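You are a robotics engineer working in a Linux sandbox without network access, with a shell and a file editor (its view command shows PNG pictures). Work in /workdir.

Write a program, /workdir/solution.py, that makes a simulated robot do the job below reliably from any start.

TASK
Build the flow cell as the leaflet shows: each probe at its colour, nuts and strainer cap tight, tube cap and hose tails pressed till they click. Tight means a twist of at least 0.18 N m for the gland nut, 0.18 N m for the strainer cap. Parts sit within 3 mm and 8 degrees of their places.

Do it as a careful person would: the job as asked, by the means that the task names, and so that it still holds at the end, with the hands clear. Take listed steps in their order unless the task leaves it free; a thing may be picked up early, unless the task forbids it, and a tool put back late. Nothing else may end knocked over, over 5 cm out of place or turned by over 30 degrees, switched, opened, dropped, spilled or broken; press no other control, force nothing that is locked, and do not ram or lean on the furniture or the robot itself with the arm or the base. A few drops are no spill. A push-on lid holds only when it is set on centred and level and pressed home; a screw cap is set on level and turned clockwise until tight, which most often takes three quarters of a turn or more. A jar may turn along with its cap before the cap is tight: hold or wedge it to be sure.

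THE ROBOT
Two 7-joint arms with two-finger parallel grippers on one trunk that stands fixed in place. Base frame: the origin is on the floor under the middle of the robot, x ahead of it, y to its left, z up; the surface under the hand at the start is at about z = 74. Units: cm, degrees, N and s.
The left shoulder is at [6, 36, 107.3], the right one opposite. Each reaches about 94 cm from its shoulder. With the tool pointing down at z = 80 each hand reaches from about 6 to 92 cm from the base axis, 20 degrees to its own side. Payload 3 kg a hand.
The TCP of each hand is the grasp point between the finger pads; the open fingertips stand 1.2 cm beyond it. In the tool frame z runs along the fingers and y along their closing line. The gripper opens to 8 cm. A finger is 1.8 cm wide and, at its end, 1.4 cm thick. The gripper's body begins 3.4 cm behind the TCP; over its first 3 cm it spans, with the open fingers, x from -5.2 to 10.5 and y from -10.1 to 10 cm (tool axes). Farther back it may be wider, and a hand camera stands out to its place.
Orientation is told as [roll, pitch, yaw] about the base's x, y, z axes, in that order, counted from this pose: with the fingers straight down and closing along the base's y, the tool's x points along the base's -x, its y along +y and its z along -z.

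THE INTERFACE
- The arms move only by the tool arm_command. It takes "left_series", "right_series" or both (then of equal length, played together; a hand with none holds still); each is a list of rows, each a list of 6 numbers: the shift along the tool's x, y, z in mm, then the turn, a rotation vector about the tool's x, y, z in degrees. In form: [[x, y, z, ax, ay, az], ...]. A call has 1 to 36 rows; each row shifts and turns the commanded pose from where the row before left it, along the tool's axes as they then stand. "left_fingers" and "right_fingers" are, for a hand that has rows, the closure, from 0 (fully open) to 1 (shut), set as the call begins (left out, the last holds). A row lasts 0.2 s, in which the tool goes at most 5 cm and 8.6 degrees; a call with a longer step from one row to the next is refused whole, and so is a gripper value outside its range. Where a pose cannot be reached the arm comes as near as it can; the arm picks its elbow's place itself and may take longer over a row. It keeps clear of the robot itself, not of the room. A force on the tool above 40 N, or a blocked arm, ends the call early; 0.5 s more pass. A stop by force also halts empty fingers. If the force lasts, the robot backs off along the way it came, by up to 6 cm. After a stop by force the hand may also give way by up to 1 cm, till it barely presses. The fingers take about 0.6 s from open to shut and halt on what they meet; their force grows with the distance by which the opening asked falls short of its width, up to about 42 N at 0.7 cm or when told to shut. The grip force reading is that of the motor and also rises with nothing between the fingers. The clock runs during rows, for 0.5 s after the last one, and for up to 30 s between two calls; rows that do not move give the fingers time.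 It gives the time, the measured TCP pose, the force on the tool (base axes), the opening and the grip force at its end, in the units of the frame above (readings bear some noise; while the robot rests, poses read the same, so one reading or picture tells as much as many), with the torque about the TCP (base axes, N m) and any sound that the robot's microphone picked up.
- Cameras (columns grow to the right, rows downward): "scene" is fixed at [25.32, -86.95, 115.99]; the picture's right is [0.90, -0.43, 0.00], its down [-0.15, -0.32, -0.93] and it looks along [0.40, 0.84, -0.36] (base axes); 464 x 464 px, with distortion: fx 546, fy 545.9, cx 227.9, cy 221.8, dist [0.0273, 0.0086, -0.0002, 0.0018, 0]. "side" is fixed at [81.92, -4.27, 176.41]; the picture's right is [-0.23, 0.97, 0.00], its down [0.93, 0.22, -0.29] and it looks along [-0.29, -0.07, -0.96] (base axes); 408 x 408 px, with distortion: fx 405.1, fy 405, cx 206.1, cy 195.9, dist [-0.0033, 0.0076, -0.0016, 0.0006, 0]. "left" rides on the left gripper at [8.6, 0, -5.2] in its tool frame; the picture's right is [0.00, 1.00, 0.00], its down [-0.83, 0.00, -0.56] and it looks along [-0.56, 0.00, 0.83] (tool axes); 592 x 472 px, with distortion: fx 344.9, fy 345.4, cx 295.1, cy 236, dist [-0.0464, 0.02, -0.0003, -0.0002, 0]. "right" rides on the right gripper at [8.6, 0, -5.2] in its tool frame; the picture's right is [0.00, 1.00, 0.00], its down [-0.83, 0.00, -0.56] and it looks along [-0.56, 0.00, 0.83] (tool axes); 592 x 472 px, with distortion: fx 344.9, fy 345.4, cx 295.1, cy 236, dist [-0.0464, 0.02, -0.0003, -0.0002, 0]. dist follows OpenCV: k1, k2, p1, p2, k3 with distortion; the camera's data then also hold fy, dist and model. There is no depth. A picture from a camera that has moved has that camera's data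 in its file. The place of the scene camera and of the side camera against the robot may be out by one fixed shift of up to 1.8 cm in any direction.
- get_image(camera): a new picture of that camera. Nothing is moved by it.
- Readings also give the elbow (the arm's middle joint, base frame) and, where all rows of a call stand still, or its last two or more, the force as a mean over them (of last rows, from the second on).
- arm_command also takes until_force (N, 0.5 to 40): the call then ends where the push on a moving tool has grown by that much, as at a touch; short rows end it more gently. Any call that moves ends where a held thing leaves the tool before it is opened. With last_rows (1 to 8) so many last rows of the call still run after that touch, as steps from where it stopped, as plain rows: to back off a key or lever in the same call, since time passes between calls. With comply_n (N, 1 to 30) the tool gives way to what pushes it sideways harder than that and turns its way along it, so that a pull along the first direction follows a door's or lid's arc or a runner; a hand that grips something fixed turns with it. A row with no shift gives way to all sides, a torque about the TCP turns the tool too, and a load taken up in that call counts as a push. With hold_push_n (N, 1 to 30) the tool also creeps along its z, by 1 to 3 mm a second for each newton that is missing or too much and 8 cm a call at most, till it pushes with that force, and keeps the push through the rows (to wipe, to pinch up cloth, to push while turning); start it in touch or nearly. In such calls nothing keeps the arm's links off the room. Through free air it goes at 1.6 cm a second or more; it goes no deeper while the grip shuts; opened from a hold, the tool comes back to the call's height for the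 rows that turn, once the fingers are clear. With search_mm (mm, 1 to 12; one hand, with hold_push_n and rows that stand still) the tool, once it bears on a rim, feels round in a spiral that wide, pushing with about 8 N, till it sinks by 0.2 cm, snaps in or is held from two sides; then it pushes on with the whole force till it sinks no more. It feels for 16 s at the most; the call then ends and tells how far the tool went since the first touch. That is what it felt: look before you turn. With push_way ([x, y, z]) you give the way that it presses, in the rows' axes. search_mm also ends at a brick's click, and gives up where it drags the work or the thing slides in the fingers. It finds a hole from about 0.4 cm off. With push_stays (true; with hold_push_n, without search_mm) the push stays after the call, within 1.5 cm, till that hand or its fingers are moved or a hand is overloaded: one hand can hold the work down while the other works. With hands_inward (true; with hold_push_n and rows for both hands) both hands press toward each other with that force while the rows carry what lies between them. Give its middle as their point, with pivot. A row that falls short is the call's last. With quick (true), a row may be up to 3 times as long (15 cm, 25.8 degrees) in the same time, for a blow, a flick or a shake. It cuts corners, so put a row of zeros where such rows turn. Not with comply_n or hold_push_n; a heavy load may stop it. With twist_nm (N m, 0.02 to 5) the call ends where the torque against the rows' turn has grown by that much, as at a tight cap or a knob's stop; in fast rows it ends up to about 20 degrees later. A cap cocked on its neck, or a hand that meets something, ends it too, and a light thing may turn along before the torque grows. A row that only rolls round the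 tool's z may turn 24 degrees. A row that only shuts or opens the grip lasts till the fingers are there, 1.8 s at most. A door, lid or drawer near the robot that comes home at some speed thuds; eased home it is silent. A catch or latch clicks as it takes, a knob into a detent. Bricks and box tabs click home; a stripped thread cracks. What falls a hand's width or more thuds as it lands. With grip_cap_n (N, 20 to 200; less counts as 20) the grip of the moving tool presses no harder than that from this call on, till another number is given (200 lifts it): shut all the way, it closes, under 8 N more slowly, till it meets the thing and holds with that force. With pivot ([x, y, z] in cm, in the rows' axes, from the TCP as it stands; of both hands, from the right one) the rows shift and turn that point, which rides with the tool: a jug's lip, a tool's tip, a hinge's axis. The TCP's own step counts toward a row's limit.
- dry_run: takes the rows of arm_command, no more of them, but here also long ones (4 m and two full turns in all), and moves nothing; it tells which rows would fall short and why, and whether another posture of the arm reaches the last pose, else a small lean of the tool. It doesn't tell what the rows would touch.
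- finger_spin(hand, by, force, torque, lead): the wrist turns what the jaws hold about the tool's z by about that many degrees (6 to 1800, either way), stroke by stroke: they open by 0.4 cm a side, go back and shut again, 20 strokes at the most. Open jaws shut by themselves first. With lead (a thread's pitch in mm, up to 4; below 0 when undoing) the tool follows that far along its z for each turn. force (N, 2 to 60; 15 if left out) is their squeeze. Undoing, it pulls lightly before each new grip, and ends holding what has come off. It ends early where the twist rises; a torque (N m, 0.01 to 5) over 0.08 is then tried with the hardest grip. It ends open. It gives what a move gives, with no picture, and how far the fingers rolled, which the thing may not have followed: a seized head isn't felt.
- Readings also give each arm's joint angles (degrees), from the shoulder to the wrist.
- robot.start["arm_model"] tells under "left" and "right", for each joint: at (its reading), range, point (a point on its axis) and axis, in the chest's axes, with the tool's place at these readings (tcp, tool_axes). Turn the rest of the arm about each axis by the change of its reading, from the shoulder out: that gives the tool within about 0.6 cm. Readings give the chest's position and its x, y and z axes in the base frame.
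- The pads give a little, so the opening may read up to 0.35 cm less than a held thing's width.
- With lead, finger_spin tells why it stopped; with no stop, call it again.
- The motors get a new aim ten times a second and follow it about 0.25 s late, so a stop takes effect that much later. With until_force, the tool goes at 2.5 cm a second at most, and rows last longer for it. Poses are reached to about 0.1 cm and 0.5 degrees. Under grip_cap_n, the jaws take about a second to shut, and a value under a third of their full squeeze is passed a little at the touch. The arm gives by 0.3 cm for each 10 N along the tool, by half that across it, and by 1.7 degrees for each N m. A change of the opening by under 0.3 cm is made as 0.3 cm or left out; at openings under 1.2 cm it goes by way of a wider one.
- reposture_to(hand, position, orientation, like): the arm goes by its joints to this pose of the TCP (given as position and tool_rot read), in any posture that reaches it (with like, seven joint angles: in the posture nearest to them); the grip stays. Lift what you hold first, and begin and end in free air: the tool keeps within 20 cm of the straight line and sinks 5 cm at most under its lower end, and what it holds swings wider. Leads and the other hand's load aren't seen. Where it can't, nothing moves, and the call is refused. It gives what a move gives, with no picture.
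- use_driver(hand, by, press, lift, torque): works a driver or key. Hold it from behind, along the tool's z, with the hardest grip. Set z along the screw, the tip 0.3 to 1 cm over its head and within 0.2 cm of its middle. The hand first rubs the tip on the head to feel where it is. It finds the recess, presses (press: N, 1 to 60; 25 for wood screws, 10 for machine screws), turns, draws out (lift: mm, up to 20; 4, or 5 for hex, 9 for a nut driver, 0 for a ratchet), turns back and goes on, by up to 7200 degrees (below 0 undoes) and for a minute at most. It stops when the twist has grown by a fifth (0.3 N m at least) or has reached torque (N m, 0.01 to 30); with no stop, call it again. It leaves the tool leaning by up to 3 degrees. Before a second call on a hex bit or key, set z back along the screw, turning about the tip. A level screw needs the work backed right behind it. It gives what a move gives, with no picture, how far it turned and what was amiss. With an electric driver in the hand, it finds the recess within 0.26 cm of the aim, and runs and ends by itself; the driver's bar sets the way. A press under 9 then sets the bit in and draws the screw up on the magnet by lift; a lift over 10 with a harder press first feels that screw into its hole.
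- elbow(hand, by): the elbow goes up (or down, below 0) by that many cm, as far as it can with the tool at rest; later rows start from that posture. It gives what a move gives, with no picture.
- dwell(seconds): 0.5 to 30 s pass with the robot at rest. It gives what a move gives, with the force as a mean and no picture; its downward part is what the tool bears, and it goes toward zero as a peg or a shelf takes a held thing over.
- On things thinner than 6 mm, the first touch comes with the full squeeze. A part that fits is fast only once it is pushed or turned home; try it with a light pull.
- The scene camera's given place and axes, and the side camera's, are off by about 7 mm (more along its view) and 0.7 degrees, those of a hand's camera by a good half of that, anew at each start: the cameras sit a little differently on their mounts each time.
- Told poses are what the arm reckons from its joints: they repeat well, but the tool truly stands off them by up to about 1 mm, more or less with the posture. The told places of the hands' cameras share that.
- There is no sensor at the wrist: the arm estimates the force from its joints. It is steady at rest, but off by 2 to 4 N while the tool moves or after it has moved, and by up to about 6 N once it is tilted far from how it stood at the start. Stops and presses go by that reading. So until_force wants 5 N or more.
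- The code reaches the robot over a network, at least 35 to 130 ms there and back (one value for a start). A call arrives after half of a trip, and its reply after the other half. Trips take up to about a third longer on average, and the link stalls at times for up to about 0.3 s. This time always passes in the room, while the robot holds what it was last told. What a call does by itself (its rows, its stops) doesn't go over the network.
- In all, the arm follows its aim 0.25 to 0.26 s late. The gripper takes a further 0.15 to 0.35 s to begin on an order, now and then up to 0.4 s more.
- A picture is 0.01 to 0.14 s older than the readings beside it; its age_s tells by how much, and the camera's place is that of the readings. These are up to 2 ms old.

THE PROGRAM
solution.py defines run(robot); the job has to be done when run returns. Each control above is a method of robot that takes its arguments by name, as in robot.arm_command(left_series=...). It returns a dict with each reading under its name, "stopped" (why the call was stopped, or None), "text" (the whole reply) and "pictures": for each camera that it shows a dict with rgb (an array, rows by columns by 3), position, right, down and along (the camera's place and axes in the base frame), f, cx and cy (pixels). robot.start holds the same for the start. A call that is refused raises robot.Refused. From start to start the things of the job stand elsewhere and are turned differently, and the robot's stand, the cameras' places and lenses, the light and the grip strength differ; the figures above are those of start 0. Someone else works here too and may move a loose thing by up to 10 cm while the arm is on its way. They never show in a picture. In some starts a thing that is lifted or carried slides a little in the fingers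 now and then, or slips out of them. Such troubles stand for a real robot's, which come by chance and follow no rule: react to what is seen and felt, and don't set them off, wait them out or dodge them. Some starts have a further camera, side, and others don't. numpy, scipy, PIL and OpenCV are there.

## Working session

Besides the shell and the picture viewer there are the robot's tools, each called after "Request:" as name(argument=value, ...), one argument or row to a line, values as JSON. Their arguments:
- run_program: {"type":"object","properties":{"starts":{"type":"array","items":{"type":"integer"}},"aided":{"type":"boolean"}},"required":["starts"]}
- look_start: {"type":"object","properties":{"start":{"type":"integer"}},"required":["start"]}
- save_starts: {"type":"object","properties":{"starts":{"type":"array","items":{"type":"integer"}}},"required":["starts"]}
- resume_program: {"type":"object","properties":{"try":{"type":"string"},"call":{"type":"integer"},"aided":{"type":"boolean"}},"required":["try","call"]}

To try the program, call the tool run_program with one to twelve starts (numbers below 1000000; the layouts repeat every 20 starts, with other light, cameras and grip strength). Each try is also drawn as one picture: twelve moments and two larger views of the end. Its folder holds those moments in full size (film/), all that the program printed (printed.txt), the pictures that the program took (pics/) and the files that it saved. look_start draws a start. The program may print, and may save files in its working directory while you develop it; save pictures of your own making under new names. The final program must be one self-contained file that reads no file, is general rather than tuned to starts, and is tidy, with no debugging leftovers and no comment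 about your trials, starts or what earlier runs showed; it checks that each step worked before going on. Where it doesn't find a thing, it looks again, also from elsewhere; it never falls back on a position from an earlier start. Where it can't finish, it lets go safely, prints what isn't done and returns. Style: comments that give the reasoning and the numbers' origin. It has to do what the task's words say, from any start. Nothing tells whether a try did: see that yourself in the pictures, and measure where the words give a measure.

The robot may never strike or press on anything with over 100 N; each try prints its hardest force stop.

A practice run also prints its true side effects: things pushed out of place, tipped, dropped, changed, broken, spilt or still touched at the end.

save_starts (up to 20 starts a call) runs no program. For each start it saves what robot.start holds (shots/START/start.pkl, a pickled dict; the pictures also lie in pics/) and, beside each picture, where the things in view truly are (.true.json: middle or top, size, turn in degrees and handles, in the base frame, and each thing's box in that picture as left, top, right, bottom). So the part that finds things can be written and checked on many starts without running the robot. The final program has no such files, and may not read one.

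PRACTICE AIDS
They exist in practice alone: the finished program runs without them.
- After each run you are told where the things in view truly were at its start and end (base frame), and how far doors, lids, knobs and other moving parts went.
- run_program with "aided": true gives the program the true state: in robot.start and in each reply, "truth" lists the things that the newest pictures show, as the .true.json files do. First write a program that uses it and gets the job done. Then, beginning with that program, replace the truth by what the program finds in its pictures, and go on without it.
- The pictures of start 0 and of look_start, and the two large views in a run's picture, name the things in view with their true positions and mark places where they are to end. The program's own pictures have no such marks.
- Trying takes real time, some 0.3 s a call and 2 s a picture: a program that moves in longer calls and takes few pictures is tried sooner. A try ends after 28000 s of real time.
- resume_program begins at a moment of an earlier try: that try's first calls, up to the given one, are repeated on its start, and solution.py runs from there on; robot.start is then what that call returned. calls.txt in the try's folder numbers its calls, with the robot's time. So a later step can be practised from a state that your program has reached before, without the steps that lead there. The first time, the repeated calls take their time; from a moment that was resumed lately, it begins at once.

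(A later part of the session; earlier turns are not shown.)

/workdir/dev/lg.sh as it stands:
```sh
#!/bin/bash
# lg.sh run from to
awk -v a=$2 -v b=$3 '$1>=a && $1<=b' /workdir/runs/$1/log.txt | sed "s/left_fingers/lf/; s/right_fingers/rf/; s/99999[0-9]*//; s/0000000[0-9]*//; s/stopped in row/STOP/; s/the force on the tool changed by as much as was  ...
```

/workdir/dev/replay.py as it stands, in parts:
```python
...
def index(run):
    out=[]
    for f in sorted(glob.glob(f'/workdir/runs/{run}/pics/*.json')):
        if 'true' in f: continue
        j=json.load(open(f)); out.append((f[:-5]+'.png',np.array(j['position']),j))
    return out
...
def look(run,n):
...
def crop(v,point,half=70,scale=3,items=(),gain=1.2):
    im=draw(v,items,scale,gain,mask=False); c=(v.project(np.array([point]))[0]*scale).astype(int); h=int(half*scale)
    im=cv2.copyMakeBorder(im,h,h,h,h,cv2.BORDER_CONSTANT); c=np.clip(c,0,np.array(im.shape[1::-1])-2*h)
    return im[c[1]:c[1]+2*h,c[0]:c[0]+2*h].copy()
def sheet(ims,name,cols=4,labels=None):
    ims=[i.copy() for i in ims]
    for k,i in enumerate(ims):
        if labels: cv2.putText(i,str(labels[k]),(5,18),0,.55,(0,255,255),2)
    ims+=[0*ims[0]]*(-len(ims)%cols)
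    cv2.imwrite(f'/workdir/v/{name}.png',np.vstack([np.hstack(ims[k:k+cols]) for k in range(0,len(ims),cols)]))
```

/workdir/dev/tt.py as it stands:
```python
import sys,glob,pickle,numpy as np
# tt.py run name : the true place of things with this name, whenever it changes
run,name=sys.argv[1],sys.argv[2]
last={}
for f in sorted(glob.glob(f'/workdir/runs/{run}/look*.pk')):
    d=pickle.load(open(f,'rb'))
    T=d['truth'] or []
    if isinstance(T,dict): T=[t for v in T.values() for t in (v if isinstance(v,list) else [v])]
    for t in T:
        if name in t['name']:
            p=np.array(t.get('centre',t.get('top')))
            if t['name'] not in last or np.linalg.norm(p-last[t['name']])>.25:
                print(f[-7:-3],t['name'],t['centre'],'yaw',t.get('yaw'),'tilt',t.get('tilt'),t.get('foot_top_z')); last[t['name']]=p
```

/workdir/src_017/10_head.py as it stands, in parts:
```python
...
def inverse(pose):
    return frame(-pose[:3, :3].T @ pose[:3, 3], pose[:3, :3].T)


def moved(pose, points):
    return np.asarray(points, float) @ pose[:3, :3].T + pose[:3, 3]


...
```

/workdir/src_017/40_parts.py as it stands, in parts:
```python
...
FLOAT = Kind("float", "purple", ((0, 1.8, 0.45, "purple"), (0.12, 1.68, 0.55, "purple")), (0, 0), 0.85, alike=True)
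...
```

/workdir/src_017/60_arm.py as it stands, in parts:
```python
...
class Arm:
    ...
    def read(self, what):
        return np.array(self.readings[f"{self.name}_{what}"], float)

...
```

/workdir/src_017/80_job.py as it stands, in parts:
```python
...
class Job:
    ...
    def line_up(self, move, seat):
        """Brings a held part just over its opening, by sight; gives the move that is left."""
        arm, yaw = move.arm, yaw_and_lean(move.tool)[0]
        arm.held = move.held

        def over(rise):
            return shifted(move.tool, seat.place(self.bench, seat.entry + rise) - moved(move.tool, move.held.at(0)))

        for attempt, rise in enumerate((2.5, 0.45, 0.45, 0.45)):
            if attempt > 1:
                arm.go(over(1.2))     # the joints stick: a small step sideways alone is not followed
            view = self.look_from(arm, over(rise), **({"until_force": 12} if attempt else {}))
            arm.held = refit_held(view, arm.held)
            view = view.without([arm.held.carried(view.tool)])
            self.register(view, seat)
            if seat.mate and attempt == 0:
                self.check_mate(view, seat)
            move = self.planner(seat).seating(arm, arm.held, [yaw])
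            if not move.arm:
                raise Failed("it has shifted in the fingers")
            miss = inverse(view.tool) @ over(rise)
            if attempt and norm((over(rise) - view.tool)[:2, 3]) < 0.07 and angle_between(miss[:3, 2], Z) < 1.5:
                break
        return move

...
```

```bash
cd /workdir; dev/lg.sh 017_start165 685 860 200 | grep -v "relocate <\(sight\|tube\|hose\|strainer\)" | grep -v "^ *[0-9]* *[0-9.]* *[lr] [0-9]* *\[" | head -120; python3 dev/tt.py 017_start165 float | tail -12
```

```text
 685 1208.6 r 2 {rf: 1.0} [65.15 -8.8 89.83] [ 0. 0. 48.5] F [ 0.1 -0.9 -0.1] T -0.18 g 0.02 0.0 
 685 1208.6 ## DROP float transit 0.77 [65.21 -8.76 89.86]
 685 1208.6 !! insert the float slipped out of the right hand
 685 1208.6 >> review [65.21 -8.76 89.86]
 687 1212.5 look right [64.89 -8.34 94.91]
 689 1215.4 look right [64.64 -8.91 94.95]
 691 1218.4 look right [65.25 -9.26 94.9 ]
 691 1218.4 = find_parts <float [66.82 -7.6 74.69] ax[ 0.35 0.94 -0.01] sh0.78>
 691 1218.4 = find_parts 
 691 1218.4 >> fetch [38.0 right [67.84 -7.63 76.15] [-33. 36.] gap3.0] the float at the sight port
 693 1223.9 look right [68.9 -5.42 88.64]
 694 1226.4 r 9 {rf: 0.625} [67.77 -7.67 88.84] [ 0. 35.8 -33. ] F [-0.6 0.8 0.5] T 0.01 g 3.02 0.0 
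 695 1227.8 r 4 {rf: 0.625} [67.84 -7.64 81.13] [ 0.1 35.7 -32.8] F [-1.6 0.4 0.6] T -0.07 g 3.02 0.0 
 696 1227.8 look right [67.89 -7.61 81.16]
 696 1227.8 = relocate <float [66.81 -7.6 74.61] ax[0.36 0.93 0.02] sh0.76>
 697 1230.5 r 3 {rf: 0.625} [67.77 -7.71 79.6 ] [ 0. 36.2 -33.1] F [-1.5 -0.5 1.2] T -0.02 g 3.02 0.0 
 698 1232.7 r 8 {uf: 10} [67.83 -7.67 76.12] [ 0. 36.3 -33.1] F [-1.2 0.3 2.5] T 0.07 g 3.02 0.0 
 698 1232.7 = lower 0.00
 699 1235.0 r 1 {cap: 20, rf: 1.0} [67.83 -7.67 76.13] [ 0. 36.3 -33.1] F [-1.2 0.1 2.2] T 0.06 g 0.0 20.1 
 700 1236.4 r 1 {rf: 0.6875} [67.83 -7.67 76.13] [ 0. 36.3 -33.1] F [-1.1 0.4 2.3] T 0.07 g 2.5 0.1 
 700 1236.4 !! fetch the fingers shut to 0.0 cm, but the float is 1.8 wide
 700 1236.4 >> review [67.14 -6.76 74.63]
 703 1239.6 look right [66.86 -6.29 94.96]
 705 1242.7 look right [66.59 -6.91 94.88]
 707 1245.8 look right [67.04 -7.36 94.95]
 707 1245.8 = find_parts <float [66.46 -7.46 74.68] ax[0.36 0.93 0.01] sh0.73>
 707 1245.8 = find_parts 
 707 1245.8 >> drag [-2.5 right [67.24 -6.82 76.21] [135. 12.] gap0.0]
 708 1277.8 r 6 {rf: 1.0} [67.18 -6.79 88.59] [ 0.1 12. 135.3] F [0.3 0. 1. ] T -0.03 g 0.0 32.8 
 709 1279.2 r 4 {cap: 20, rf: 1.0} [67.17 -6.84 79.6 ] [ -0.2 11.8 135. ] F [ 1. -0.1 0.8] T -0.1 g 0.0 32.6 
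 710 1282.8 r 14 {uf: 6} [67.21 -6.79 76.48] [ -0.2 11.9 135.1] F [-0.1 -0.1 0.5] T -0.15 g 0.0 0.1 STOP 14 the force on the tool passed its limit at 40 N (the readings are from after th 
 710 1282.8 = lower 0.17
 711 1285.2 r 9 {uf: 18} [ 67.16 -10.8 76.37] [ -0.3 11.9 135. ] F [-0.8 1.6 0.2] T -0.05 g 0.0 0.1 
 711 1285.2 = lower 0.00
 712 1286.3 >> review [ 66.79 -10.62 74.69]
 715 1293.8 look right [ 66.58 -10.08 94.94]
 717 1296.9 look right [ 66.25 -10.58 94.91]
 719 1300.2 look right [ 66.76 -11.27 94.89]
 719 1300.2 = find_parts <float [66.56 -7.69 74.71] ax[ 0.36 0.93 -0.01] sh0.82>
 719 1300.2 = find_parts 
 719 1300.2 >> drag [-12.9 right [67.21 -7.08 76.22] [135. 12.] gap0.0]
 720 1332.2 r 6 {rf: 1.0} [67.13 -7.09 88.68] [ 0.1 12.1 135.2] F [-0.6 -0.8 1.7] T 0.02 g 0.0 0.1 
 721 1333.7 r 4 {cap: 20, rf: 1.0} [67.16 -7.05 79.77] [ 0.1 12.1 135.1] F [ 0. 0.2 -0.3] T -0.15 g 0.0 0.0 
 722 1337.0 r 14 {uf: 6} [67.17 -7.03 76.47] [ 0.1 12.1 135.1] F [-0.8 -0.1 0.2] T -0.08 g 0.0 0.0 
 722 1337.0 = lower 0.00
 723 1339.4 r 9 {uf: 18} [ 69.14 -10.54 76.32] [ 0.1 12.1 135.1] F [-1.8 1.1 0.9] T -0.07 g 0.0 0.2 
 723 1339.4 = lower 0.00
 724 1340.6 >> review [ 68.88 -10.31 74.71]
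 727 1347.6 look right [68.58 -9.82 94.99]
 729 1351.3 look right [ 68.45 -10.68 94.99]
 731 1354.4 look right [ 69.2 -10.85 94.94]
 731 1354.4 = find_parts <float [66.91 -8.05 74.72] ax[ 0.39 0.92 -0.01] sh0.82>
 731 1354.4 = find_parts 
 731 1354.4 >> fetch [34.7 right [68.09 -7.95 76.15] [-23. 36.] gap3.0] the float at the sight port
 733 1360.7 look right [68.79 -5.53 88.58]
 734 1363.2 r 9 {rf: 0.625} [68.01 -7.88 88.81] [ 0.1 36. -23.4] F [-0.2 0.2 0.8] T -0.02 g 3.0 0.0 
 735 1364.6 r 4 {rf: 0.625} [68.01 -7.94 81.17] [ 0.1 36. -23.2] F [-2. 2. 1.6] T 0.14 g 3.0 0.2 
 736 1364.6 look right [68.07 -7.92 81.2 ]
 736 1364.6 = relocate <float [67.65 -6.43 74.67] ax[-0.45 -0.89 0.05] sh0.72>
 737 1367.5 r 3 {rf: 0.6875} [68.17 -7.74 79.62] [ -0.2 36.3 -26.6] F [-1.8 1.7 0.7] T 0.04 g 2.5 0.1 
 738 1369.7 r 8 {uf: 10} [68.19 -7.79 76.08] [ -0.2 36.3 -26.6] F [0.2 0.6 1.3] T 0.21 g 2.5 0.1 
 738 1369.7 = lower 0.00
 739 1371.7 r 1 {cap: 20, rf: 1.0} [68.19 -7.73 76.11] [ -0.2 36.2 -27. ] F [-1.5 0.9 1.2] T -0.04 g 0.06 0.0 
 740 1372.9 r 1 {rf: 0.6875} [68.19 -7.73 76.1 ] [ -0.2 36.2 -27. ] F [-1.4 0.9 1.2] T -0.04 g 2.46 0.0 
 740 1372.9 !! fetch the fingers shut to 0.1 cm, but the float is 1.8 wide
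 740 1372.9 >> review [67.25 -7.23 74.71]
 743 1376.1 look right [66.96 -6.81 94.94]
 745 1379.2 look right [66.68 -7.4 94.97]
 747 1382.3 look right [67.18 -7.78 94.92]
 747 1382.3 = find_parts <float [66.95 -8.04 74.66] ax[0.38 0.93 0.01] sh0.76>
 747 1382.3 = find_parts 
 747 1382.3 >> fetch [36.7 right [68.06 -7.73 75.95] [-34. 36.] gap3.0] the float at the sight port
 749 1387.8 look right [69.18 -5.82 88.65]
 750 1390.5 r 9 {rf: 0.625} [67.98 -7.8 88.72] [ 0.5 35.8 -34.3] F [-1.7 0.7 0.6] T 0.0 g 2.96 0.1 
 751 1391.9 r 4 {rf: 0.625} [68.04 -7.75 80.9 ] [ 0.5 35.8 -34.2] F [-1.5 0.4 0.9] T -0.09 g 2.96 0.1 
 752 1391.9 look right [68.1 -7.72 80.93]
 752 1391.9 = relocate <float [67.62 -6.4 74.65] ax[-0.39 -0.92 -0.01] sh0.76>
 753 1394.9 r 4 {rf: 0.625} [68.07 -8.04 79.58] [ 0.2 36.2 -23.1] F [-0.7 0.2 0.1] T 0.09 g 2.96 0.1 
 754 1397.1 r 8 {uf: 10} [68.13 -8.06 76.09] [ 0.2 36.2 -23.1] F [-1.9 2.1 1.7] T 0.14 g 2.96 0.0 
 754 1397.1 = lower 0.00
 755 1399.2 r 1 {cap: 20, rf: 1.0} [68.17 -8.03 76.12] [ 0.2 36.2 -22.5] F [-1.7 1.8 0.3] T 0.29 g 0.0 23.9 
 756 1400.4 r 1 {rf: 0.6875} [68.17 -8.03 76.12] [ 0.2 36.1 -22.5] F [-1.7 1.8 0.1] T 0.29 g 2.5 0.0 
 756 1400.4 !! fetch the fingers shut to 0.0 cm, but the float is 1.8 wide
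 756 1400.4 >> review [67.27 -7.23 74.64]
 759 1403.8 look right [66.98 -6.62 94.98]
 761 1406.9 look right [66.69 -7.43 94.88]
 763 1410.0 look right [67.25 -7.79 94.96]
 763 1410.0 = find_parts 
 763 1410.0 = find_parts 
 763 1410.0 >> search 
 763 1410.0 >> review [70. 0. 74.]
 765 1415.1 look right [69.69 0.47 94.88]
 767 1420.2 look right [70.11 -0.48 94.94]
 769 1423.3 look right [70.59 -0.01 94.83]
 769 1423.3 = find_parts 
 769 1423.3 = find_parts 
 769 1423.3 >> review [ 70. -25. 74.]
 771 1430.2 look right [ 69.72 -24.63 94.9 ]
 773 1433.3 look right [ 69.42 -25.3 94.98]
 775 1436.4 look right [ 70.14 -25.56 94.89]
 775 1436.4 = find_parts 
 775 1436.4 = find_parts 
 775 1436.4 >> review [50. 0. 74.]
 777 1441.2 look right [49.43 0.14 94.92]
 779 1444.3 look right [49.77 -0.55 94.91]
 781 1447.4 look right [50.37 -0.4 94.94]
 781 1447.4 = find_parts 
 781 1447.4 = find_parts 
 781 1447.4 >> review [ 50. -25. 74.]
 783 1452.7 look right [ 49.57 -24.73 94.9 ]
 785 1455.8 look right [ 49.58 -25.45 94.88]
 787 1458.9 look right [ 50.3 -25.47 94.96]
 787 1458.9 = find_parts 
 787 1458.9 = find_parts 
 787 1458.9 >> review [70. 25. 74.]
 790 1467.5 look left [70.18 25.59 94.91]
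 792 1470.6 look left [69.48 25.29 94.92]
 794 1473.7 look left [69.64 24.55 94.92]
 794 1473.7 = find_parts 
 794 1473.7 = find_parts 
0003 meter float [60.6, -43.4, 75.4] yaw 179.0 tilt 0 [74.5, 76.3]
0682 meter float [60.5, -43.4, 88.0] yaw 179.0 tilt 0 [87.1, 88.9]
0687 meter float [67.1, -6.8, 74.6] yaw 159.0 tilt 90 [73.8, 75.3]
0703 meter float [66.7, -6.7, 74.6] yaw 159.0 tilt 90 [74.0, 75.1]
0727 meter float [67.2, -7.2, 74.6] yaw 157.0 tilt 90 [73.8, 75.3]
```

```bash
cd /workdir; cat > dev/t54.py <<'E'
from replay import *
R='017_start165'; ims=[]; L=[]
for n in (691,693,696,733,736,752,759,763):
    v=look(R,n); t=[t for t in v.truth if 'float' in t['name']]
    c=np.array(t[0]['centre']) if t else np.array((67.2,-7.2,74.6))
    it=[(p.outline,p.pose) for p in v.bench.loose if p.kind is FLOAT]
    ims.append(crop(v,c,70 if v.gap>2 else 70,3,it)); L.append(n)
print(moved(inverse(v.bench.block),(67.2,-7.2,74.6)))
sheet(ims,'t54',4,L)
E
python3 dev/t54.py
```

```text
Traceback (most recent call last):
  File "/workdir/dev/t54.py", line 4, in <module>
    v=look(R,n); t=[t for t in v.truth if 'float' in t['name']]
  File "/workdir/dev/replay.py", line 18, in look
    assert norm(e[1]-pic['position'])<.03
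           ^^^^^^^^^^^^^^^^^^^^^^^^^^^^^^
AssertionError
```

View /workdir/v/t54.png

```text
The path /workdir/v/t54.png does not exist. Please provide a valid path.
```

```bash
cd /workdir; for s in 162 163 165 168 171 174 177 179; do echo $s $(ls runs/017_start$s/look*.pk | wc -l) $(ls runs/017_start$s/pics/*.png | wc -l); done; ls runs/017_start165/pics | tail -5; ls runs/017_start165/pics | head; tail -3 runs/017_start165/calls.txt | cut -c1-200
```

```text
162 290 294
163 292 296
165 316 320
168 300 304
171 196 200
174 293 297
177 252 256
179 211 215
991_left.png
997_left.json
997_left.png
999_left.json
999_left.png
000_left.json
000_left.png
000_right.json
000_right.png
000_scene.json
000_scene.png
000_side.json
000_side.png
003_left.json
003_left.png
1115 2048.5 s arm_command
1116 2052.1 s arm_command
1117 2054.1 s reposture_to
```

```bash
cd /workdir; python3 - <<'E'
s=open('dev/replay.py').read()
s=s.replace("for f in sorted(glob.glob(f'/workdir/runs/{run}/pics/*.json')):","for f in sorted(glob.glob(f'/workdir/runs/{run}/pics/*.json'),key=lambda f:int(f.split('/')[-1].split('_')[0])):")
open('dev/replay.py','w').write(s)
E
python3 dev/t54.py
```

```text
[ 7.15 -7.62 74.6 ]
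```

View /workdir/v/t54.png

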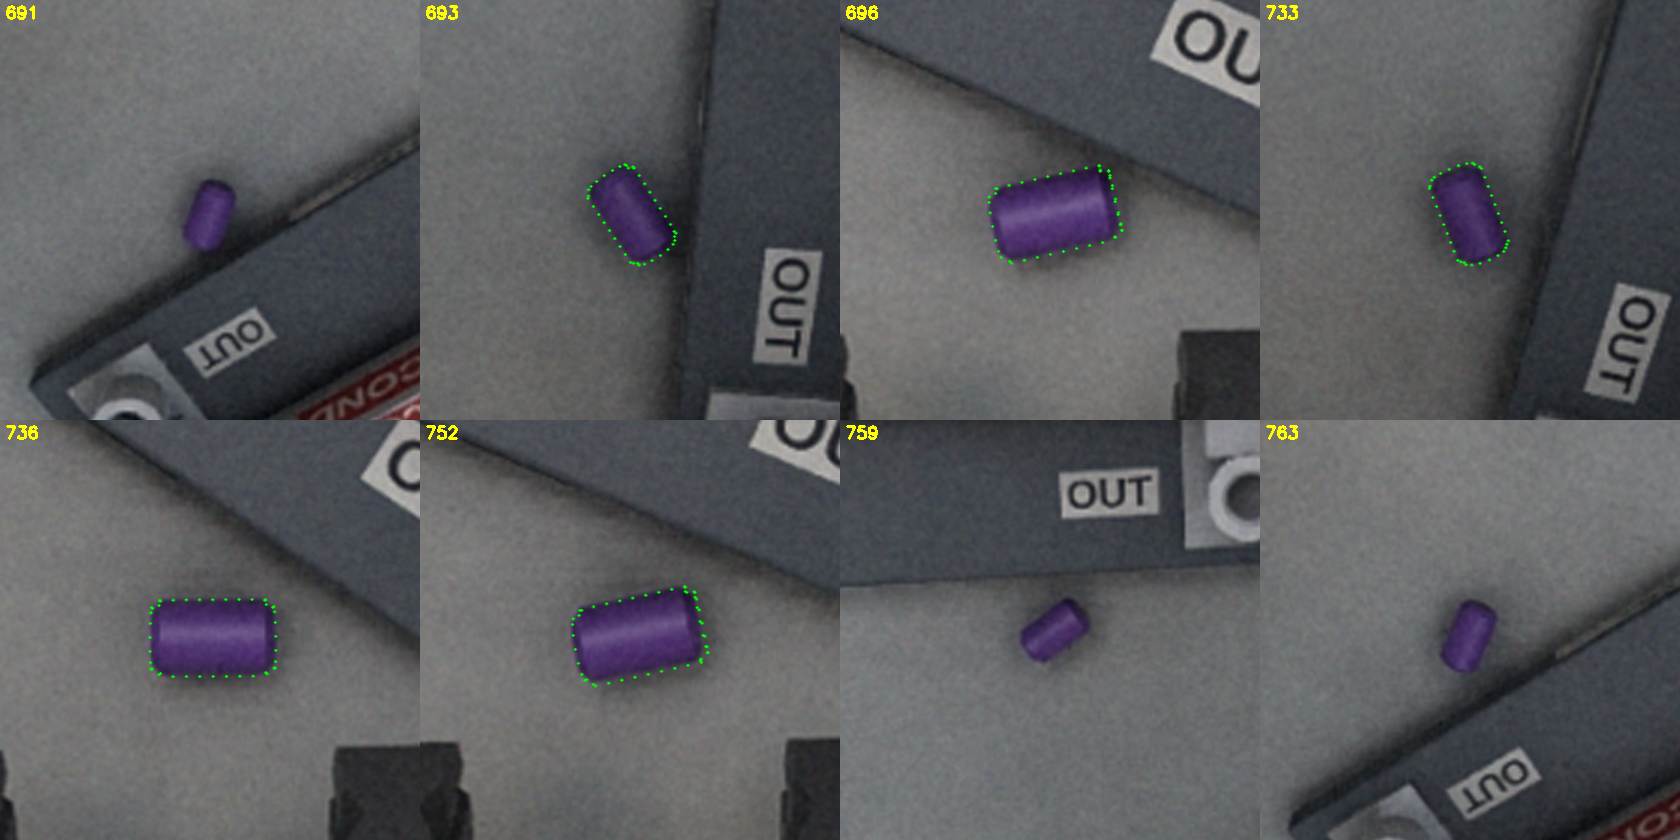

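```bash
cd /workdir; for s in 162 163 165 168 171 174 177 179; do f=runs/017_start$s/log.txt; grep -n ">> drag" $f | cut -d: -f1 | while read l; do echo "== $s"; sed -n "$((l-1)),$((l+40))p" $f | grep "FORCED\|>> drag\|until_force': \(6\|18\)}\|find_parts <" | head -5 | sed "s/stopped in row/STOP/; s/the force on the tool changed by as much as was asked.*/touch/; s/  */ /g; s/until_force/uf/" | cut -c1-175; done; done
```

```text
== 162
 244 485.8 = find_parts <seal [51.75 -2.39 76.43] ax[-0.75 0.66 -0.01] sh0.87>
 244 485.8 >> drag [-13.0 left [51.12 -1.59 78.24] [-105. 12.] gap0.0]
 247 524.5 l 14 {'uf': 6} [50.93 -1.64 78.4 ] [ -0.3 11.8 -104.9] F [-1. 0. 2.5] T -0.04 g 0.0 0.1 
 248 526.9 l 9 {'uf': 18} [52.96 1.8 78.08] [ -0.4 11.8 -104.9] F [-1.7 0.9 -0.6] T -0.39 g 0.0 0.0 
 256 537.5 = find_parts <seal [51.21 -0.54 76.44] ax[ 0.78 -0.63 0.01] sh0.89>
== 162
 293 629.8 ## FORCED DRAG top <seal [58.42 53.5 74.15] ax[-0.01 -0.01 1. ] sh0.89> <seal [54.42 53.5 74.15] ax[-0.01 -0.01 1. ] sh0.89>
 293 629.8 >> drag [-63.7 left [58.79 53.49 76.57] [-0. 0.] gap0.0]
 296 639.1 l 14 {'uf': 6} [58.65 53.45 76.82] [ 0.1 -0.2 0. ] F [-1.2 -2.7 3.3] T 0.04 g 0.0 5.3 STOP 14 (left hand): touch
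 297 641.5 l 9 {'uf': 18} [54.7 53.51 76.58] [ 0.1 -0.2 0. ] F [ 1.8 -0.1 0. ] T -0.12 g 0.0 5.1 
 305 653.3 = find_parts <seal [57.5 53.85 75.08] ax[-1. -0.01 -0.01] sh0.83>
== 162
 648 1232.5 ## FORCED DRAG behind <screen [ 64.86 -30.34 75.4 ] ax[ 0.65 -0.76 -0.04] sh0.49> <screen [ 62.86 -33.8 75.4 ] ax[ 0.65 -0.76 -0.04] sh0.49>
 648 1232.5 >> drag [-7.9 right [ 68.08 -29.86 75.92] [60. 12.] gap0.0]
 651 1263.8 r 14 {'uf': 6} [ 68.09 -29.9 76.12] [ 0.2 12. 60.2] F [0. 1.7 0.3] T 0.11 g 0.0 32.1 
 652 1266.2 r 9 {'uf': 18} [ 66.08 -33.42 75.93] [ 0.3 12. 60.3] F [-1.9 1.6 -0.3] T 0.19 g 0.0 31.6 
 666 1299.9 = find_parts <screen [ 66.25 -36.75 75.1 ] ax[-0.72 0.69 0.1 ] sh0.54>
== 162
 787 1503.3 ## FORCED DRAG top <float [ 50.76 -19.69 74.05] ax[-0.01 0. 1. ] sh0.78> <float [ 47.3 -17.69 74.05] ax[-0.01 0. 1. ] sh0.78>
 787 1503.3 >> drag [-59.5 left [ 50.97 -19.81 76.66] [-60. 0.] gap0.0]
 791 1519.9 l 14 {'uf': 6} [ 50.89 -19.79 76.97] [ -0.1 0. -59.8] F [-0.1 -1.4 0.6] T -0.07 g 0.0 0.7 STOP 14 (left hand): touch
 792 1522.3 l 9 {'uf': 18} [ 47.38 -17.78 76.95] [ -0.1 -0.1 -59.8] F [ 1.7 -1.6 1.6] T -0.11 g 0.0 0.4 
 800 1534.3 = find_parts <float [ 47.69 -17.93 74.14] ax[-0.01 0. 1. ] sh0.82>
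== 162
 835 1590.0 ## FORCED DRAG behind <tube cap [ 60.95 -44.65 74.53] ax[-0.01 0. 1. ] sh0.84> <tube cap [ 64.95 -44.65 74.53] ax[-0.01 0. 1. ] sh0.84>
 835 1590.0 >> drag [-47.3 right [ 57.78 -44.64 75.96] [-30. 0.] gap0.0]
 838 1600.6 r 14 {'uf': 6} [ 57.76 -44.79 76.02] [ -0.2 0.1 -29.6] F [-0.6 1.9 0.6] T 0.01 g 0.0 31.2 
 839 1603.1 r 9 {'uf': 18} [ 61.69 -44.8 75.84] [ -0.2 0.1 -29.6] F [-2.5 2. 0.8] T 0.13 g 0.0 31.1 
 847 1613.6 = find_parts <tube cap [ 63.96 -45.73 74.55] ax[-0.01 0. 1. ] sh0.84>
== 163
 57 137.3 ## FORCED DRAG behind <seal [63.8 38.64 74.12] ax[-0.01 -0. 1. ] sh0.91> <seal [63.8 42.64 74.12] ax[-0.01 -0. 1. ] sh0.91>
 57 137.3 >> drag [-74.7 left [63.79 36. 75.56] [-90. 0.] gap0.0]
 60 148.0 l 14 {'uf': 6} [63.82 35.96 75.72] [ -0.1 0. -90.1] F [-0.7 1. 1.6] T 0.04 g 0.0 0.0 
 61 150.4 l 9 {'uf': 18} [63.89 39.87 75.62] [ -0.1 0. -90.1] F [-0.9 -0.6 1.2] T -0.12 g 0.0 0.0 
 69 161.8 = find_parts <seal [63.81 41.89 74.13] ax[-0.02 -0. 1. ] sh0.92>
== 163
 87 190.1 ## FORCED DRAG top <seal [69.82 20.09 75.43] ax[0.34 0.94 0.01] sh0.87> <seal [69.82 24.09 75.43] ax[0.34 0.94 0.01] sh0.87>
 87 190.1 >> drag [97.0 right [70.12 20.46 77.4 ] [-180. 36.] gap0.0]
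 91 210.5 r 14 {'uf': 6} [70.14 20.42 77.7 ] [ 0. 36.1 179.7] F [1.2 0.2 2.3] T 0.04 g 0.0 28.8 
 92 212.1 r 6 {'uf': 18} [70.76 21.71 77.51] [ -0.1 36.2 179.8] F [0.2 0.3 1.2] T -0.12 g 0.0 28.8 OUT-OF-REACH
 101 230.2 = find_parts <seal [69.63 20.15 75.36] ax[0.33 0.94 0.03] sh0.75>
== 165
 157 278.5 ## FORCED DRAG top <blue probe [58.48 8.89 75.38] ax[-0.62 -0.78 -0.06] sh0.82> <blue probe [55.01 10.89 75.38] ax[-0.62 -0.78 -0.06] sh0.82>
 157 278.5 >> drag [-37.0 left [56.1 5.2 76.9] [-90. 0.] gap0.0]
 160 300.4 l 14 {'uf': 6} [56.16 5.03 77.28] [ 0. -0.2 -89.9] F [-2.3 -1.3 1.3] T 0.15 g 0.0 32.4 STOP 14 (left hand): touch
 161 302.8 l 9 {'uf': 18} [52.69 7.06 77.31] [ 0.2 -0.3 -89.9] F [ 1.2 -1.4 6.5] T 0.05 g 0.0 32.2 
 169 313.5 = find_parts <blue probe [55.49 10.47 75.36] ax[-0.48 -0.87 -0.07] sh0.81>
== 165
 451 751.4 ## FORCED DRAG behind <strainer cap [ 59.89 -24.59 74.56] ax[-0. -0. 1.] sh0.87> <strainer cap [ 57.89 -28.06 74.56] ax[-0. -0. 1.] sh0.87>
 451 751.4 >> drag [-45.4 right [ 61.64 -22.19 76.16] [90. 12.] gap0.0]
 454 760.1 r 14 {'uf': 6} [ 61.56 -22.16 78.73] [ 0.5 11.9 90. ] F [ 0.3 -1.1 0.9] T 0.03 g 0.0 31.3 STOP 7 (right hand): touch
 455 762.5 r 9 {'uf': 18} [ 59.63 -25.33 78.92] [ 0.3 11.7 89.9] F [2.9 7.6 7.8] T -0.09 g 0.0 30.9 
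 463 775.5 = find_parts <strainer cap [ 58.67 -26.98 74.59] ax[-0.01 0. 1. ] sh0.86>
== 165
 707 1245.8 >> drag [-2.5 right [67.24 -6.82 76.21] [135. 12.] gap0.0]
 710 1282.8 r 14 {'uf': 6} [67.21 -6.79 76.48] [ -0.2 11.9 135.1] F [-0.1 -0.1 0.5] T -0.15 g 0.0 0.1 STOP 14 (right hand): the force on the tool passed its limit at 40 N (the
 711 1285.2 r 9 {'uf': 18} [ 67.16 -10.8 76.37] [ -0.3 11.9 135. ] F [-0.8 1.6 0.2] T -0.05 g 0.0 0.1 
 719 1300.2 = find_parts <float [66.56 -7.69 74.71] ax[ 0.36 0.93 -0.01] sh0.82>
 719 1300.2 >> drag [-12.9 right [67.21 -7.08 76.22] [135. 12.] gap0.0]
== 165
 719 1300.2 >> drag [-12.9 right [67.21 -7.08 76.22] [135. 12.] gap0.0]
 722 1337.0 r 14 {'uf': 6} [67.17 -7.03 76.47] [ 0.1 12.1 135.1] F [-0.8 -0.1 0.2] T -0.08 g 0.0 0.0 
 723 1339.4 r 9 {'uf': 18} [ 69.14 -10.54 76.32] [ 0.1 12.1 135.1] F [-1.8 1.1 0.9] T -0.07 g 0.0 0.2 
 731 1354.4 = find_parts <float [66.91 -8.05 74.72] ax[ 0.39 0.92 -0.01] sh0.82>
 747 1382.3 = find_parts <float [66.95 -8.04 74.66] ax[0.38 0.93 0.01] sh0.76>
== 165
 984 1803.2 ## FORCED DRAG top <hose tail [ 52.62 -20.61 75.72] ax[ 0.57 -0.81 -0.13] sh0.76> <hose tail [ 56.08 -22.61 75.72] ax[ 0.57 -0.81 -0.13] sh0.76>
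 984 1803.2 >> drag [-4.2 left [ 54.08 -22.5 77.41] [-30. -12.] gap0.0]
 989 1831.4 l 14 {'uf': 6} [ 53.8 -22.48 77.89] [ 0.1 -11.6 -30.1] F [-1.3 -2.5 2.8] T 0.27 g 0.0 26.9 STOP 14 (left hand): touch
 990 1833.8 l 9 {'uf': 18} [ 57.12 -24.5 77.65] [ 0.1 -11.5 -30.1] F [-0.2 -2.3 0.8] T 0.18 g 0.0 26.9 
 999 1850.2 = find_parts <hose tail [ 52.61 -20.59 75.69] ax[ 0.57 -0.82 -0.12] sh0.75>
== 168
 420 1232.2 ## FORCED DRAG top <nut [61.07 23.2 74.59] ax[-0.02 -0. 1. ] sh0.79> <nut [57.61 21.2 74.59] ax[-0.02 -0. 1. ] sh0.79>
 420 1232.2 >> drag [-39.1 left [61.68 23.56 78.01] [-30. 0.] gap0.0]
 423 1241.5 l 14 {'uf': 6} [61.62 23.38 78.36] [ -0.1 0. -30.2] F [-1.2 -1.1 -0.8] T 0.17 g 0.0 26.3 STOP 14 (left hand): touch
 424 1243.9 l 9 {'uf': 18} [58.17 21.43 78.35] [ 0.1 -0.1 -30.2] F [0.7 4.2 6.4] T 0.12 g 0.0 26.5 
 432 1255.3 = find_parts <nut [59.97 22.38 74.56] ax[-0.03 -0. 1. ] sh0.82>
== 168
 589 1567.6 = find_parts <nut [49.67 -6.92 77.33] ax[ 0.6 -0.8 0.03] sh0.42>
 589 1567.6 >> drag [-0.8 right [50.69 -8.91 80.07] [135. 24.] gap0.0]
 592 1603.6 r 14 {'uf': 6} [50.54 -8.91 80.09] [ 0.2 23.9 135.3] F [ 1.8 -2.8 0.2] T 0.05 g 0.0 23.4 
 593 1605.9 r 9 {'uf': 18} [50.5 -5. 79.92] [ 0.2 23.9 135.2] F [ 1.4 -1.2 -1.2] T 0.02 g 0.0 23.6 
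 601 1619.0 = find_parts <nut [60.18 -5.25 80.95] ax[-0. 0.06 1. ] sh0.73>
== 168
 766 1976.1 ## FORCED DRAG top <screen [67.53 7.97 76.06] ax[-0.8 -0.6 0.09] sh0.42> <screen [65.53 11.44 76.06] ax[-0.8 -0.6 0.09] sh0.42>
 766 1976.1 >> drag [5.3 right [65.61 6. 78.53] [165. 36.] gap0.0]
 769 2012.5 r 14 {'uf': 6} [65.46 5.98 78.63] [ 0.1 36. 165.1] F [ 2.7 -0.8 1.4] T 0.17 g 0.0 4.8 
 770 2014.8 r 9 {'uf': 18} [63.57 9.41 78.49] [ 0.2 36. 165.1] F [ 2.7 -1.4 -0.4] T 0.06 g 0.0 4.3 
 778 2031.5 = find_parts <screen [55.2 -7.11 78.49] ax[0. 0. 1.] sh0.43>
== 171
 157 280.3 >> drag [-1.0 left [79.1 2.77 77.09] [-165. 36.] gap0.0]
 160 305.8 l 14 {'uf': 6} [79.1 2.73 77.3 ] [ -0.1 36.2 -165.5] F [ 1.1 -2.4 1.6] T 0.08 g 0.0 30.2 
 161 308.2 l 9 {'uf': 18} [75.1 2.8 77.17] [ -0.1 36.2 -165.5] F [ 0. -3.2 2.6] T 0.04 g 0.0 29.7 
 169 322.6 = find_parts <yellow probe [72.16 6.41 75.37] ax[ 0.26 -0.96 -0.07] sh0.81>
== 171
 238 437.1 ## FORCED DRAG top <red probe [72.38 3.53 75.33] ax[-0.79 0.61 -0.06] sh0.88> <red probe [74.38 0.07 75.33] ax[-0.79 0.61 -0.06] sh0.88>
 238 437.1 >> drag [-39.4 left [68.65 6.65 76.88] [-45. 0.] gap0.0]
 241 452.0 l 14 {'uf': 6} [68.72 6.69 77.17] [ 0.1 -0.2 -44.9] F [ 1.2 -0.3 2.5] T 0.08 g 0.0 29.7 
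 242 454.4 l 9 {'uf': 18} [70.71 3.24 77.17] [ 0.1 -0.2 -44.9] F [-0.7 0.2 7.3] T -0.1 g 0.0 30.2 
 250 469.1 = find_parts <red probe [74.02 0.26 75.4 ] ax[-0.78 0.62 -0.07] sh0.78>
== 171
 627 1073.1 ## FORCED DRAG behind <hose tail [ 69.64 -21.63 74.97] ax[ 0.94 0.34 -0.06] sh0.83> <hose tail [ 67.64 -18.16 74.97] ax[ 0.94 0.34 -0.06] sh0.83>
 627 1073.1 >> drag [-61.4 right [ 73.06 -23.23 75.4 ] [30. 0.] gap0.0]
 630 1087.4 r 14 {'uf': 6} [ 73.18 -23.15 75.47] [-0.1 -0.1 30. ] F [-0.8 0.1 0.2] T 0.0 g 0.0 27.0 
 631 1089.8 r 9 {'uf': 18} [ 71.18 -19.67 75.31] [-0.1 -0.1 30. ] F [-0.6 1.4 1. ] T -0.12 g 0.0 26.8 
 639 1101.2 = find_parts <hose tail [ 67.91 -19.05 74.88] ax[0.86 0.51 0.03] sh0.83>
== 174
 80 165.7 ## FORCED DRAG top <seal [58.51 8.15 74.05] ax[-0.02 0.01 1. ] sh0.85> <seal [55.05 6.15 74.05] ax[-0.02 0.01 1. ] sh0.85>
 80 165.7 >> drag [-33.7 left [58.83 8.35 76.47] [-90. 0.] gap0.0]
 83 175.7 l 14 {'uf': 6} [58.85 8.23 76.78] [ -0.2 -0.1 -90. ] F [-2. -1.2 1.8] T -0.06 g 0.0 2.7 STOP 14 (left hand): touch
 84 178.1 l 9 {'uf': 18} [55.41 6.28 76.62] [ -0.2 0. -90. ] F [-0.1 -1.2 0.9] T 0.07 g 0.0 2.4 
 92 188.5 = find_parts <seal [56.4 6.82 74.88] ax[ 0.84 0.55 -0. ] sh0.80>
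== 174
 790 1596.1 ## FORCED DRAG behind <float [ 68.05 -36.3 75.19] ax[0.83 0.55 0.01] sh0.78> <float [ 66.05 -32.83 75.19] ax[0.83 0.55 0.01] sh0.78>
 790 1596.1 >> drag [-18.4 right [ 68.93 -36.01 76.56] [60. 0.] gap0.0]
 793 1624.8 r 14 {'uf': 6} [ 69. -36.09 76.76] [-0.2 0.2 59.9] F [-2.7 -0.1 3.9] T 0.2 g 0.0 17.5 
 794 1627.2 r 9 {'uf': 18} [ 66.96 -32.85 76.74] [-0.4 0.4 59.6] F [-6.2 -2. 7.1] T -0.19 g 0.0 17.2 
 802 1639.2 = find_parts <float [ 66.97 -34.61 75.15] ax[0.84 0.54 0.01] sh0.81>
== 177
 162 339.4 ## FORCED DRAG top <seal [51. 43.46 74.04] ax[-0.02 -0. 1. ] sh0.85> <seal [55. 43.46 74.04] ax[-0.02 -0. 1. ] sh0.85>
 162 339.4 >> drag [-63.3 left [50.6 43.46 76.45] [-15. 0.] gap0.0]
 165 348.7 l 14 {'uf': 6} [50.56 43.55 76.82] [ 0.1 0. -15.2] F [-0.4 0.3 -0.1] T 0.02 g 0.0 15.5 STOP 14 (left hand): touch
 166 349.6 l 9 {'uf': 18} [50.58 43.54 76.83] [ 0.1 0. -15.2] F [-0.7 1.3 -1.3] T 0.0 g 0.0 15.7 STOP 2 (left hand): touch
 174 361.1 = find_parts <seal [50.91 43.47 74.04] ax[-0. 0. 1.] sh0.85>
== 177
 226 434.8 ## FORCED DRAG top <blue probe [65.32 6.6 75.35] ax[-1. 0. -0.05] sh0.65> <blue probe [65.32 10.6 75.35] ax[-1. 0. -0.05] sh0.65>
 226 434.8 >> drag [42.4 right [60.87 6.15 76.95] [90. 0.] gap0.0]
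 230 463.4 r 14 {'uf': 6} [60.71 6.12 77.2 ] [-0.2 0. 90.2] F [-0.4 -0.3 2. ] T 0.02 g 0.0 35.6 
 231 465.8 r 9 {'uf': 18} [60.64 10.02 76.88] [-0.2 0.1 90.2] F [ 0.8 -0.2 0.2] T -0.05 g 0.0 35.6 
 239 478.8 = find_parts <blue probe [65.17 8.54 75.4 ] ax[-1. -0.01 -0.06] sh0.82>
== 177
 260 526.3 >> drag [28.2 left [60.36 8.21 76.88] [-75. 0.] gap0.0]
 264 558.2 l 14 {'uf': 6} [60.4 8.3 77.2] [ 0.2 0. -75.3] F [-0.9 2.6 -0.2] T -0.11 g 0.0 35.6 STOP 14 (left hand): touch
 265 560.6 l 9 {'uf': 18} [63.71 10.35 76.96] [ 0.1 0. -75.2] F [-1.4 0.3 -1. ] T 0.1 g 0.0 35.1 
 273 570.7 = find_parts <blue probe [67.29 8.22 75.23] ax[-1. 0.02 -0.04] sh0.74>
 273 570.7 >> drag [26.7 left [62.46 8.09 76.84] [-60. 0.] gap0.0]
== 177
 273 570.7 >> drag [26.7 left [62.46 8.09 76.84] [-60. 0.] gap0.0]
 276 602.7 l 14 {'uf': 6} [62.54 8.15 77.17] [ 0.1 -0.1 -60. ] F [0. 0.9 0.4] T 0.01 g 0.0 35.8 STOP 14 (left hand): touch
 277 605.1 l 9 {'uf': 18} [65.95 10.1 77.03] [ 0.1 -0.1 -60. ] F [-0.4 1.5 -1.1] T -0.08 g 0.0 35.4 
 285 616.0 = find_parts <blue probe [68.4 8.65 75.22] ax[-1. -0.05 -0.04] sh0.70>
 285 616.0 >> drag [20.1 left [57.68 8.41 75.51] [-75. 0.] gap0.0]
== 177
 285 616.0 >> drag [20.1 left [57.68 8.41 75.51] [-75. 0.] gap0.0]
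 288 647.0 l 14 {'uf': 6} [57.68 8.45 75.57] [ 0. 0.1 -75. ] F [ 0.1 1.1 -1.3] T -0.22 g 0.0 35.2 
 289 649.4 l 9 {'uf': 18} [61.7 8.44 75.37] [ -0.1 0.1 -75. ] F [-1.7 1.1 -1.1] T 0.12 g 0.0 35.4 
 297 660.1 = find_parts <blue probe [72.23 8.8 75.19] ax[-1. -0.07 -0.04] sh0.69>
 297 660.1 >> drag [19.3 left [61.52 8.5 75.47] [-90. 0.] gap0.0]
== 177
 297 660.1 >> drag [19.3 left [61.52 8.5 75.47] [-90. 0.] gap0.0]
 300 688.6 l 14 {'uf': 6} [61.47 8.53 75.52] [ 0. -0.2 -89.9] F [-0.3 1.1 -0.9] T -0.1 g 0.0 35.0 
 301 691.0 l 9 {'uf': 18} [65.45 8.56 75.36] [ -0.1 -0.2 -89.9] F [-0.8 0.9 -2. ] T 0.01 g 0.0 35.6 
 309 702.7 = find_parts <blue probe [75.85 8.51 75.27] ax[-1. -0.03 -0.06] sh0.74>
== 177
 637 1251.0 ## FORCED DRAG behind <strainer cap [50.68 -9.3 75.79] ax[ 0.04 -1. 0.01] sh0.81> <strainer cap [ 54.14 -11.3 75.79] ax[ 0.04 -1. 0.01] sh0.81>
 637 1251.0 >> drag [-48.1 right [47.21 -8.86 75.54] [90. 0.] gap0.0]
 640 1283.2 r 14 {'uf': 6} [47.17 -8.79 75.6 ] [ 0.1 -0.1 90. ] F [ 1. 0.7 -0.5] T 0.08 g 0.0 35.7 
 641 1285.7 r 9 {'uf': 18} [ 50.55 -10.77 75.6 ] [ 0. -0.1 90. ] F [-4.1 -1.3 5.7] T -0.05 g 0.0 35.3 
 649 1298.2 = find_parts <strainer cap [53.69 -9.41 75.74] ax[ 0.01 -1. 0. ] sh0.89>
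== 177
 897 1677.9 ## FORCED DRAG top <hose tail [ 57.37 -42.19 75.42] ax[-0.83 0.56 0.02] sh0.86> <hose tail [ 61.37 -42.19 75.42] ax[-0.83 0.56 0.02] sh0.86>
 897 1677.9 >> drag [-10.5 right [ 55.15 -40.94 77.15] [15. 0.] gap0.0]
 900 1715.6 r 14 {'uf': 6} [ 55.13 -40.91 77.47] [ 0.1 -0.1 15. ] F [ 0.4 0.6 -1.6] T -0.19 g 0.0 31.5 STOP 14 (right hand): touch
 901 1717.2 r 9 {'uf': 18} [ 56.52 -40.95 77.48] [ 0. -0.1 15. ] F [1.1 0.2 3.1] T 0.04 g 0.0 30.7 STOP 5 (right hand): touch
 909 1728.4 = find_parts <hose tail [ 57.34 -42.23 75.53] ax[-0.82 0.57 -0.04] sh0.80>
== 179
 191 348.1 ## FORCED DRAG top <yellow probe [69.86 17.62 75.34] ax[ 1. -0.04 -0.07] sh0.77> <yellow probe [71.86 21.08 75.34] ax[ 1. -0.04 -0.07] sh0.77>
 191 348.1 >> drag [-0.0 left [74.07 17.05 76.83] [-0. 0.] gap0.0]
 194 364.6 l 14 {'uf': 6} [74.17 17.07 77.2 ] [ 0.1 -0.3 -0.1] F [-0.8 -1.5 3.7] T 0.31 g 0.0 32.4 
 195 367.0 l 9 {'uf': 18} [76.16 20.41 77.2 ] [ 0. -0.4 -0.2] F [-2. -3.2 7.2] T -0.02 g 0.0 32.5 
 203 379.0 = find_parts <yellow probe [71.81 19.91 75.41] ax[ 0.99 -0.07 -0.08] sh0.85>
== 179
 489 850.7 ## FORCED DRAG behind <strainer cap [52.61 21.45 76.21] ax[-0.02 1. -0. ] sh0.84> <strainer cap [49.15 19.45 76.21] ax[-0.02 1. -0. ] sh0.84>
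 489 850.7 >> drag [-6.0 left [56.57 25.36 76.12] [ 30. -12.] gap0.0]
 492 884.1 l 14 {'uf': 6} [56.46 25.31 76.28] [ 0. -11.6 30.3] F [ 0.1 -2.5 0.5] T 0.06 g 0.0 32.7 
 493 886.5 l 9 {'uf': 18} [53.09 23.32 76.26] [ -0.1 -11.7 30.3] F [ 3.5 -0.1 1.1] T 0.02 g 0.0 32.6 
 501 900.1 = find_parts <strainer cap [50.27 20.38 76.21] ax[0.06 1. 0.02] sh0.87>
```

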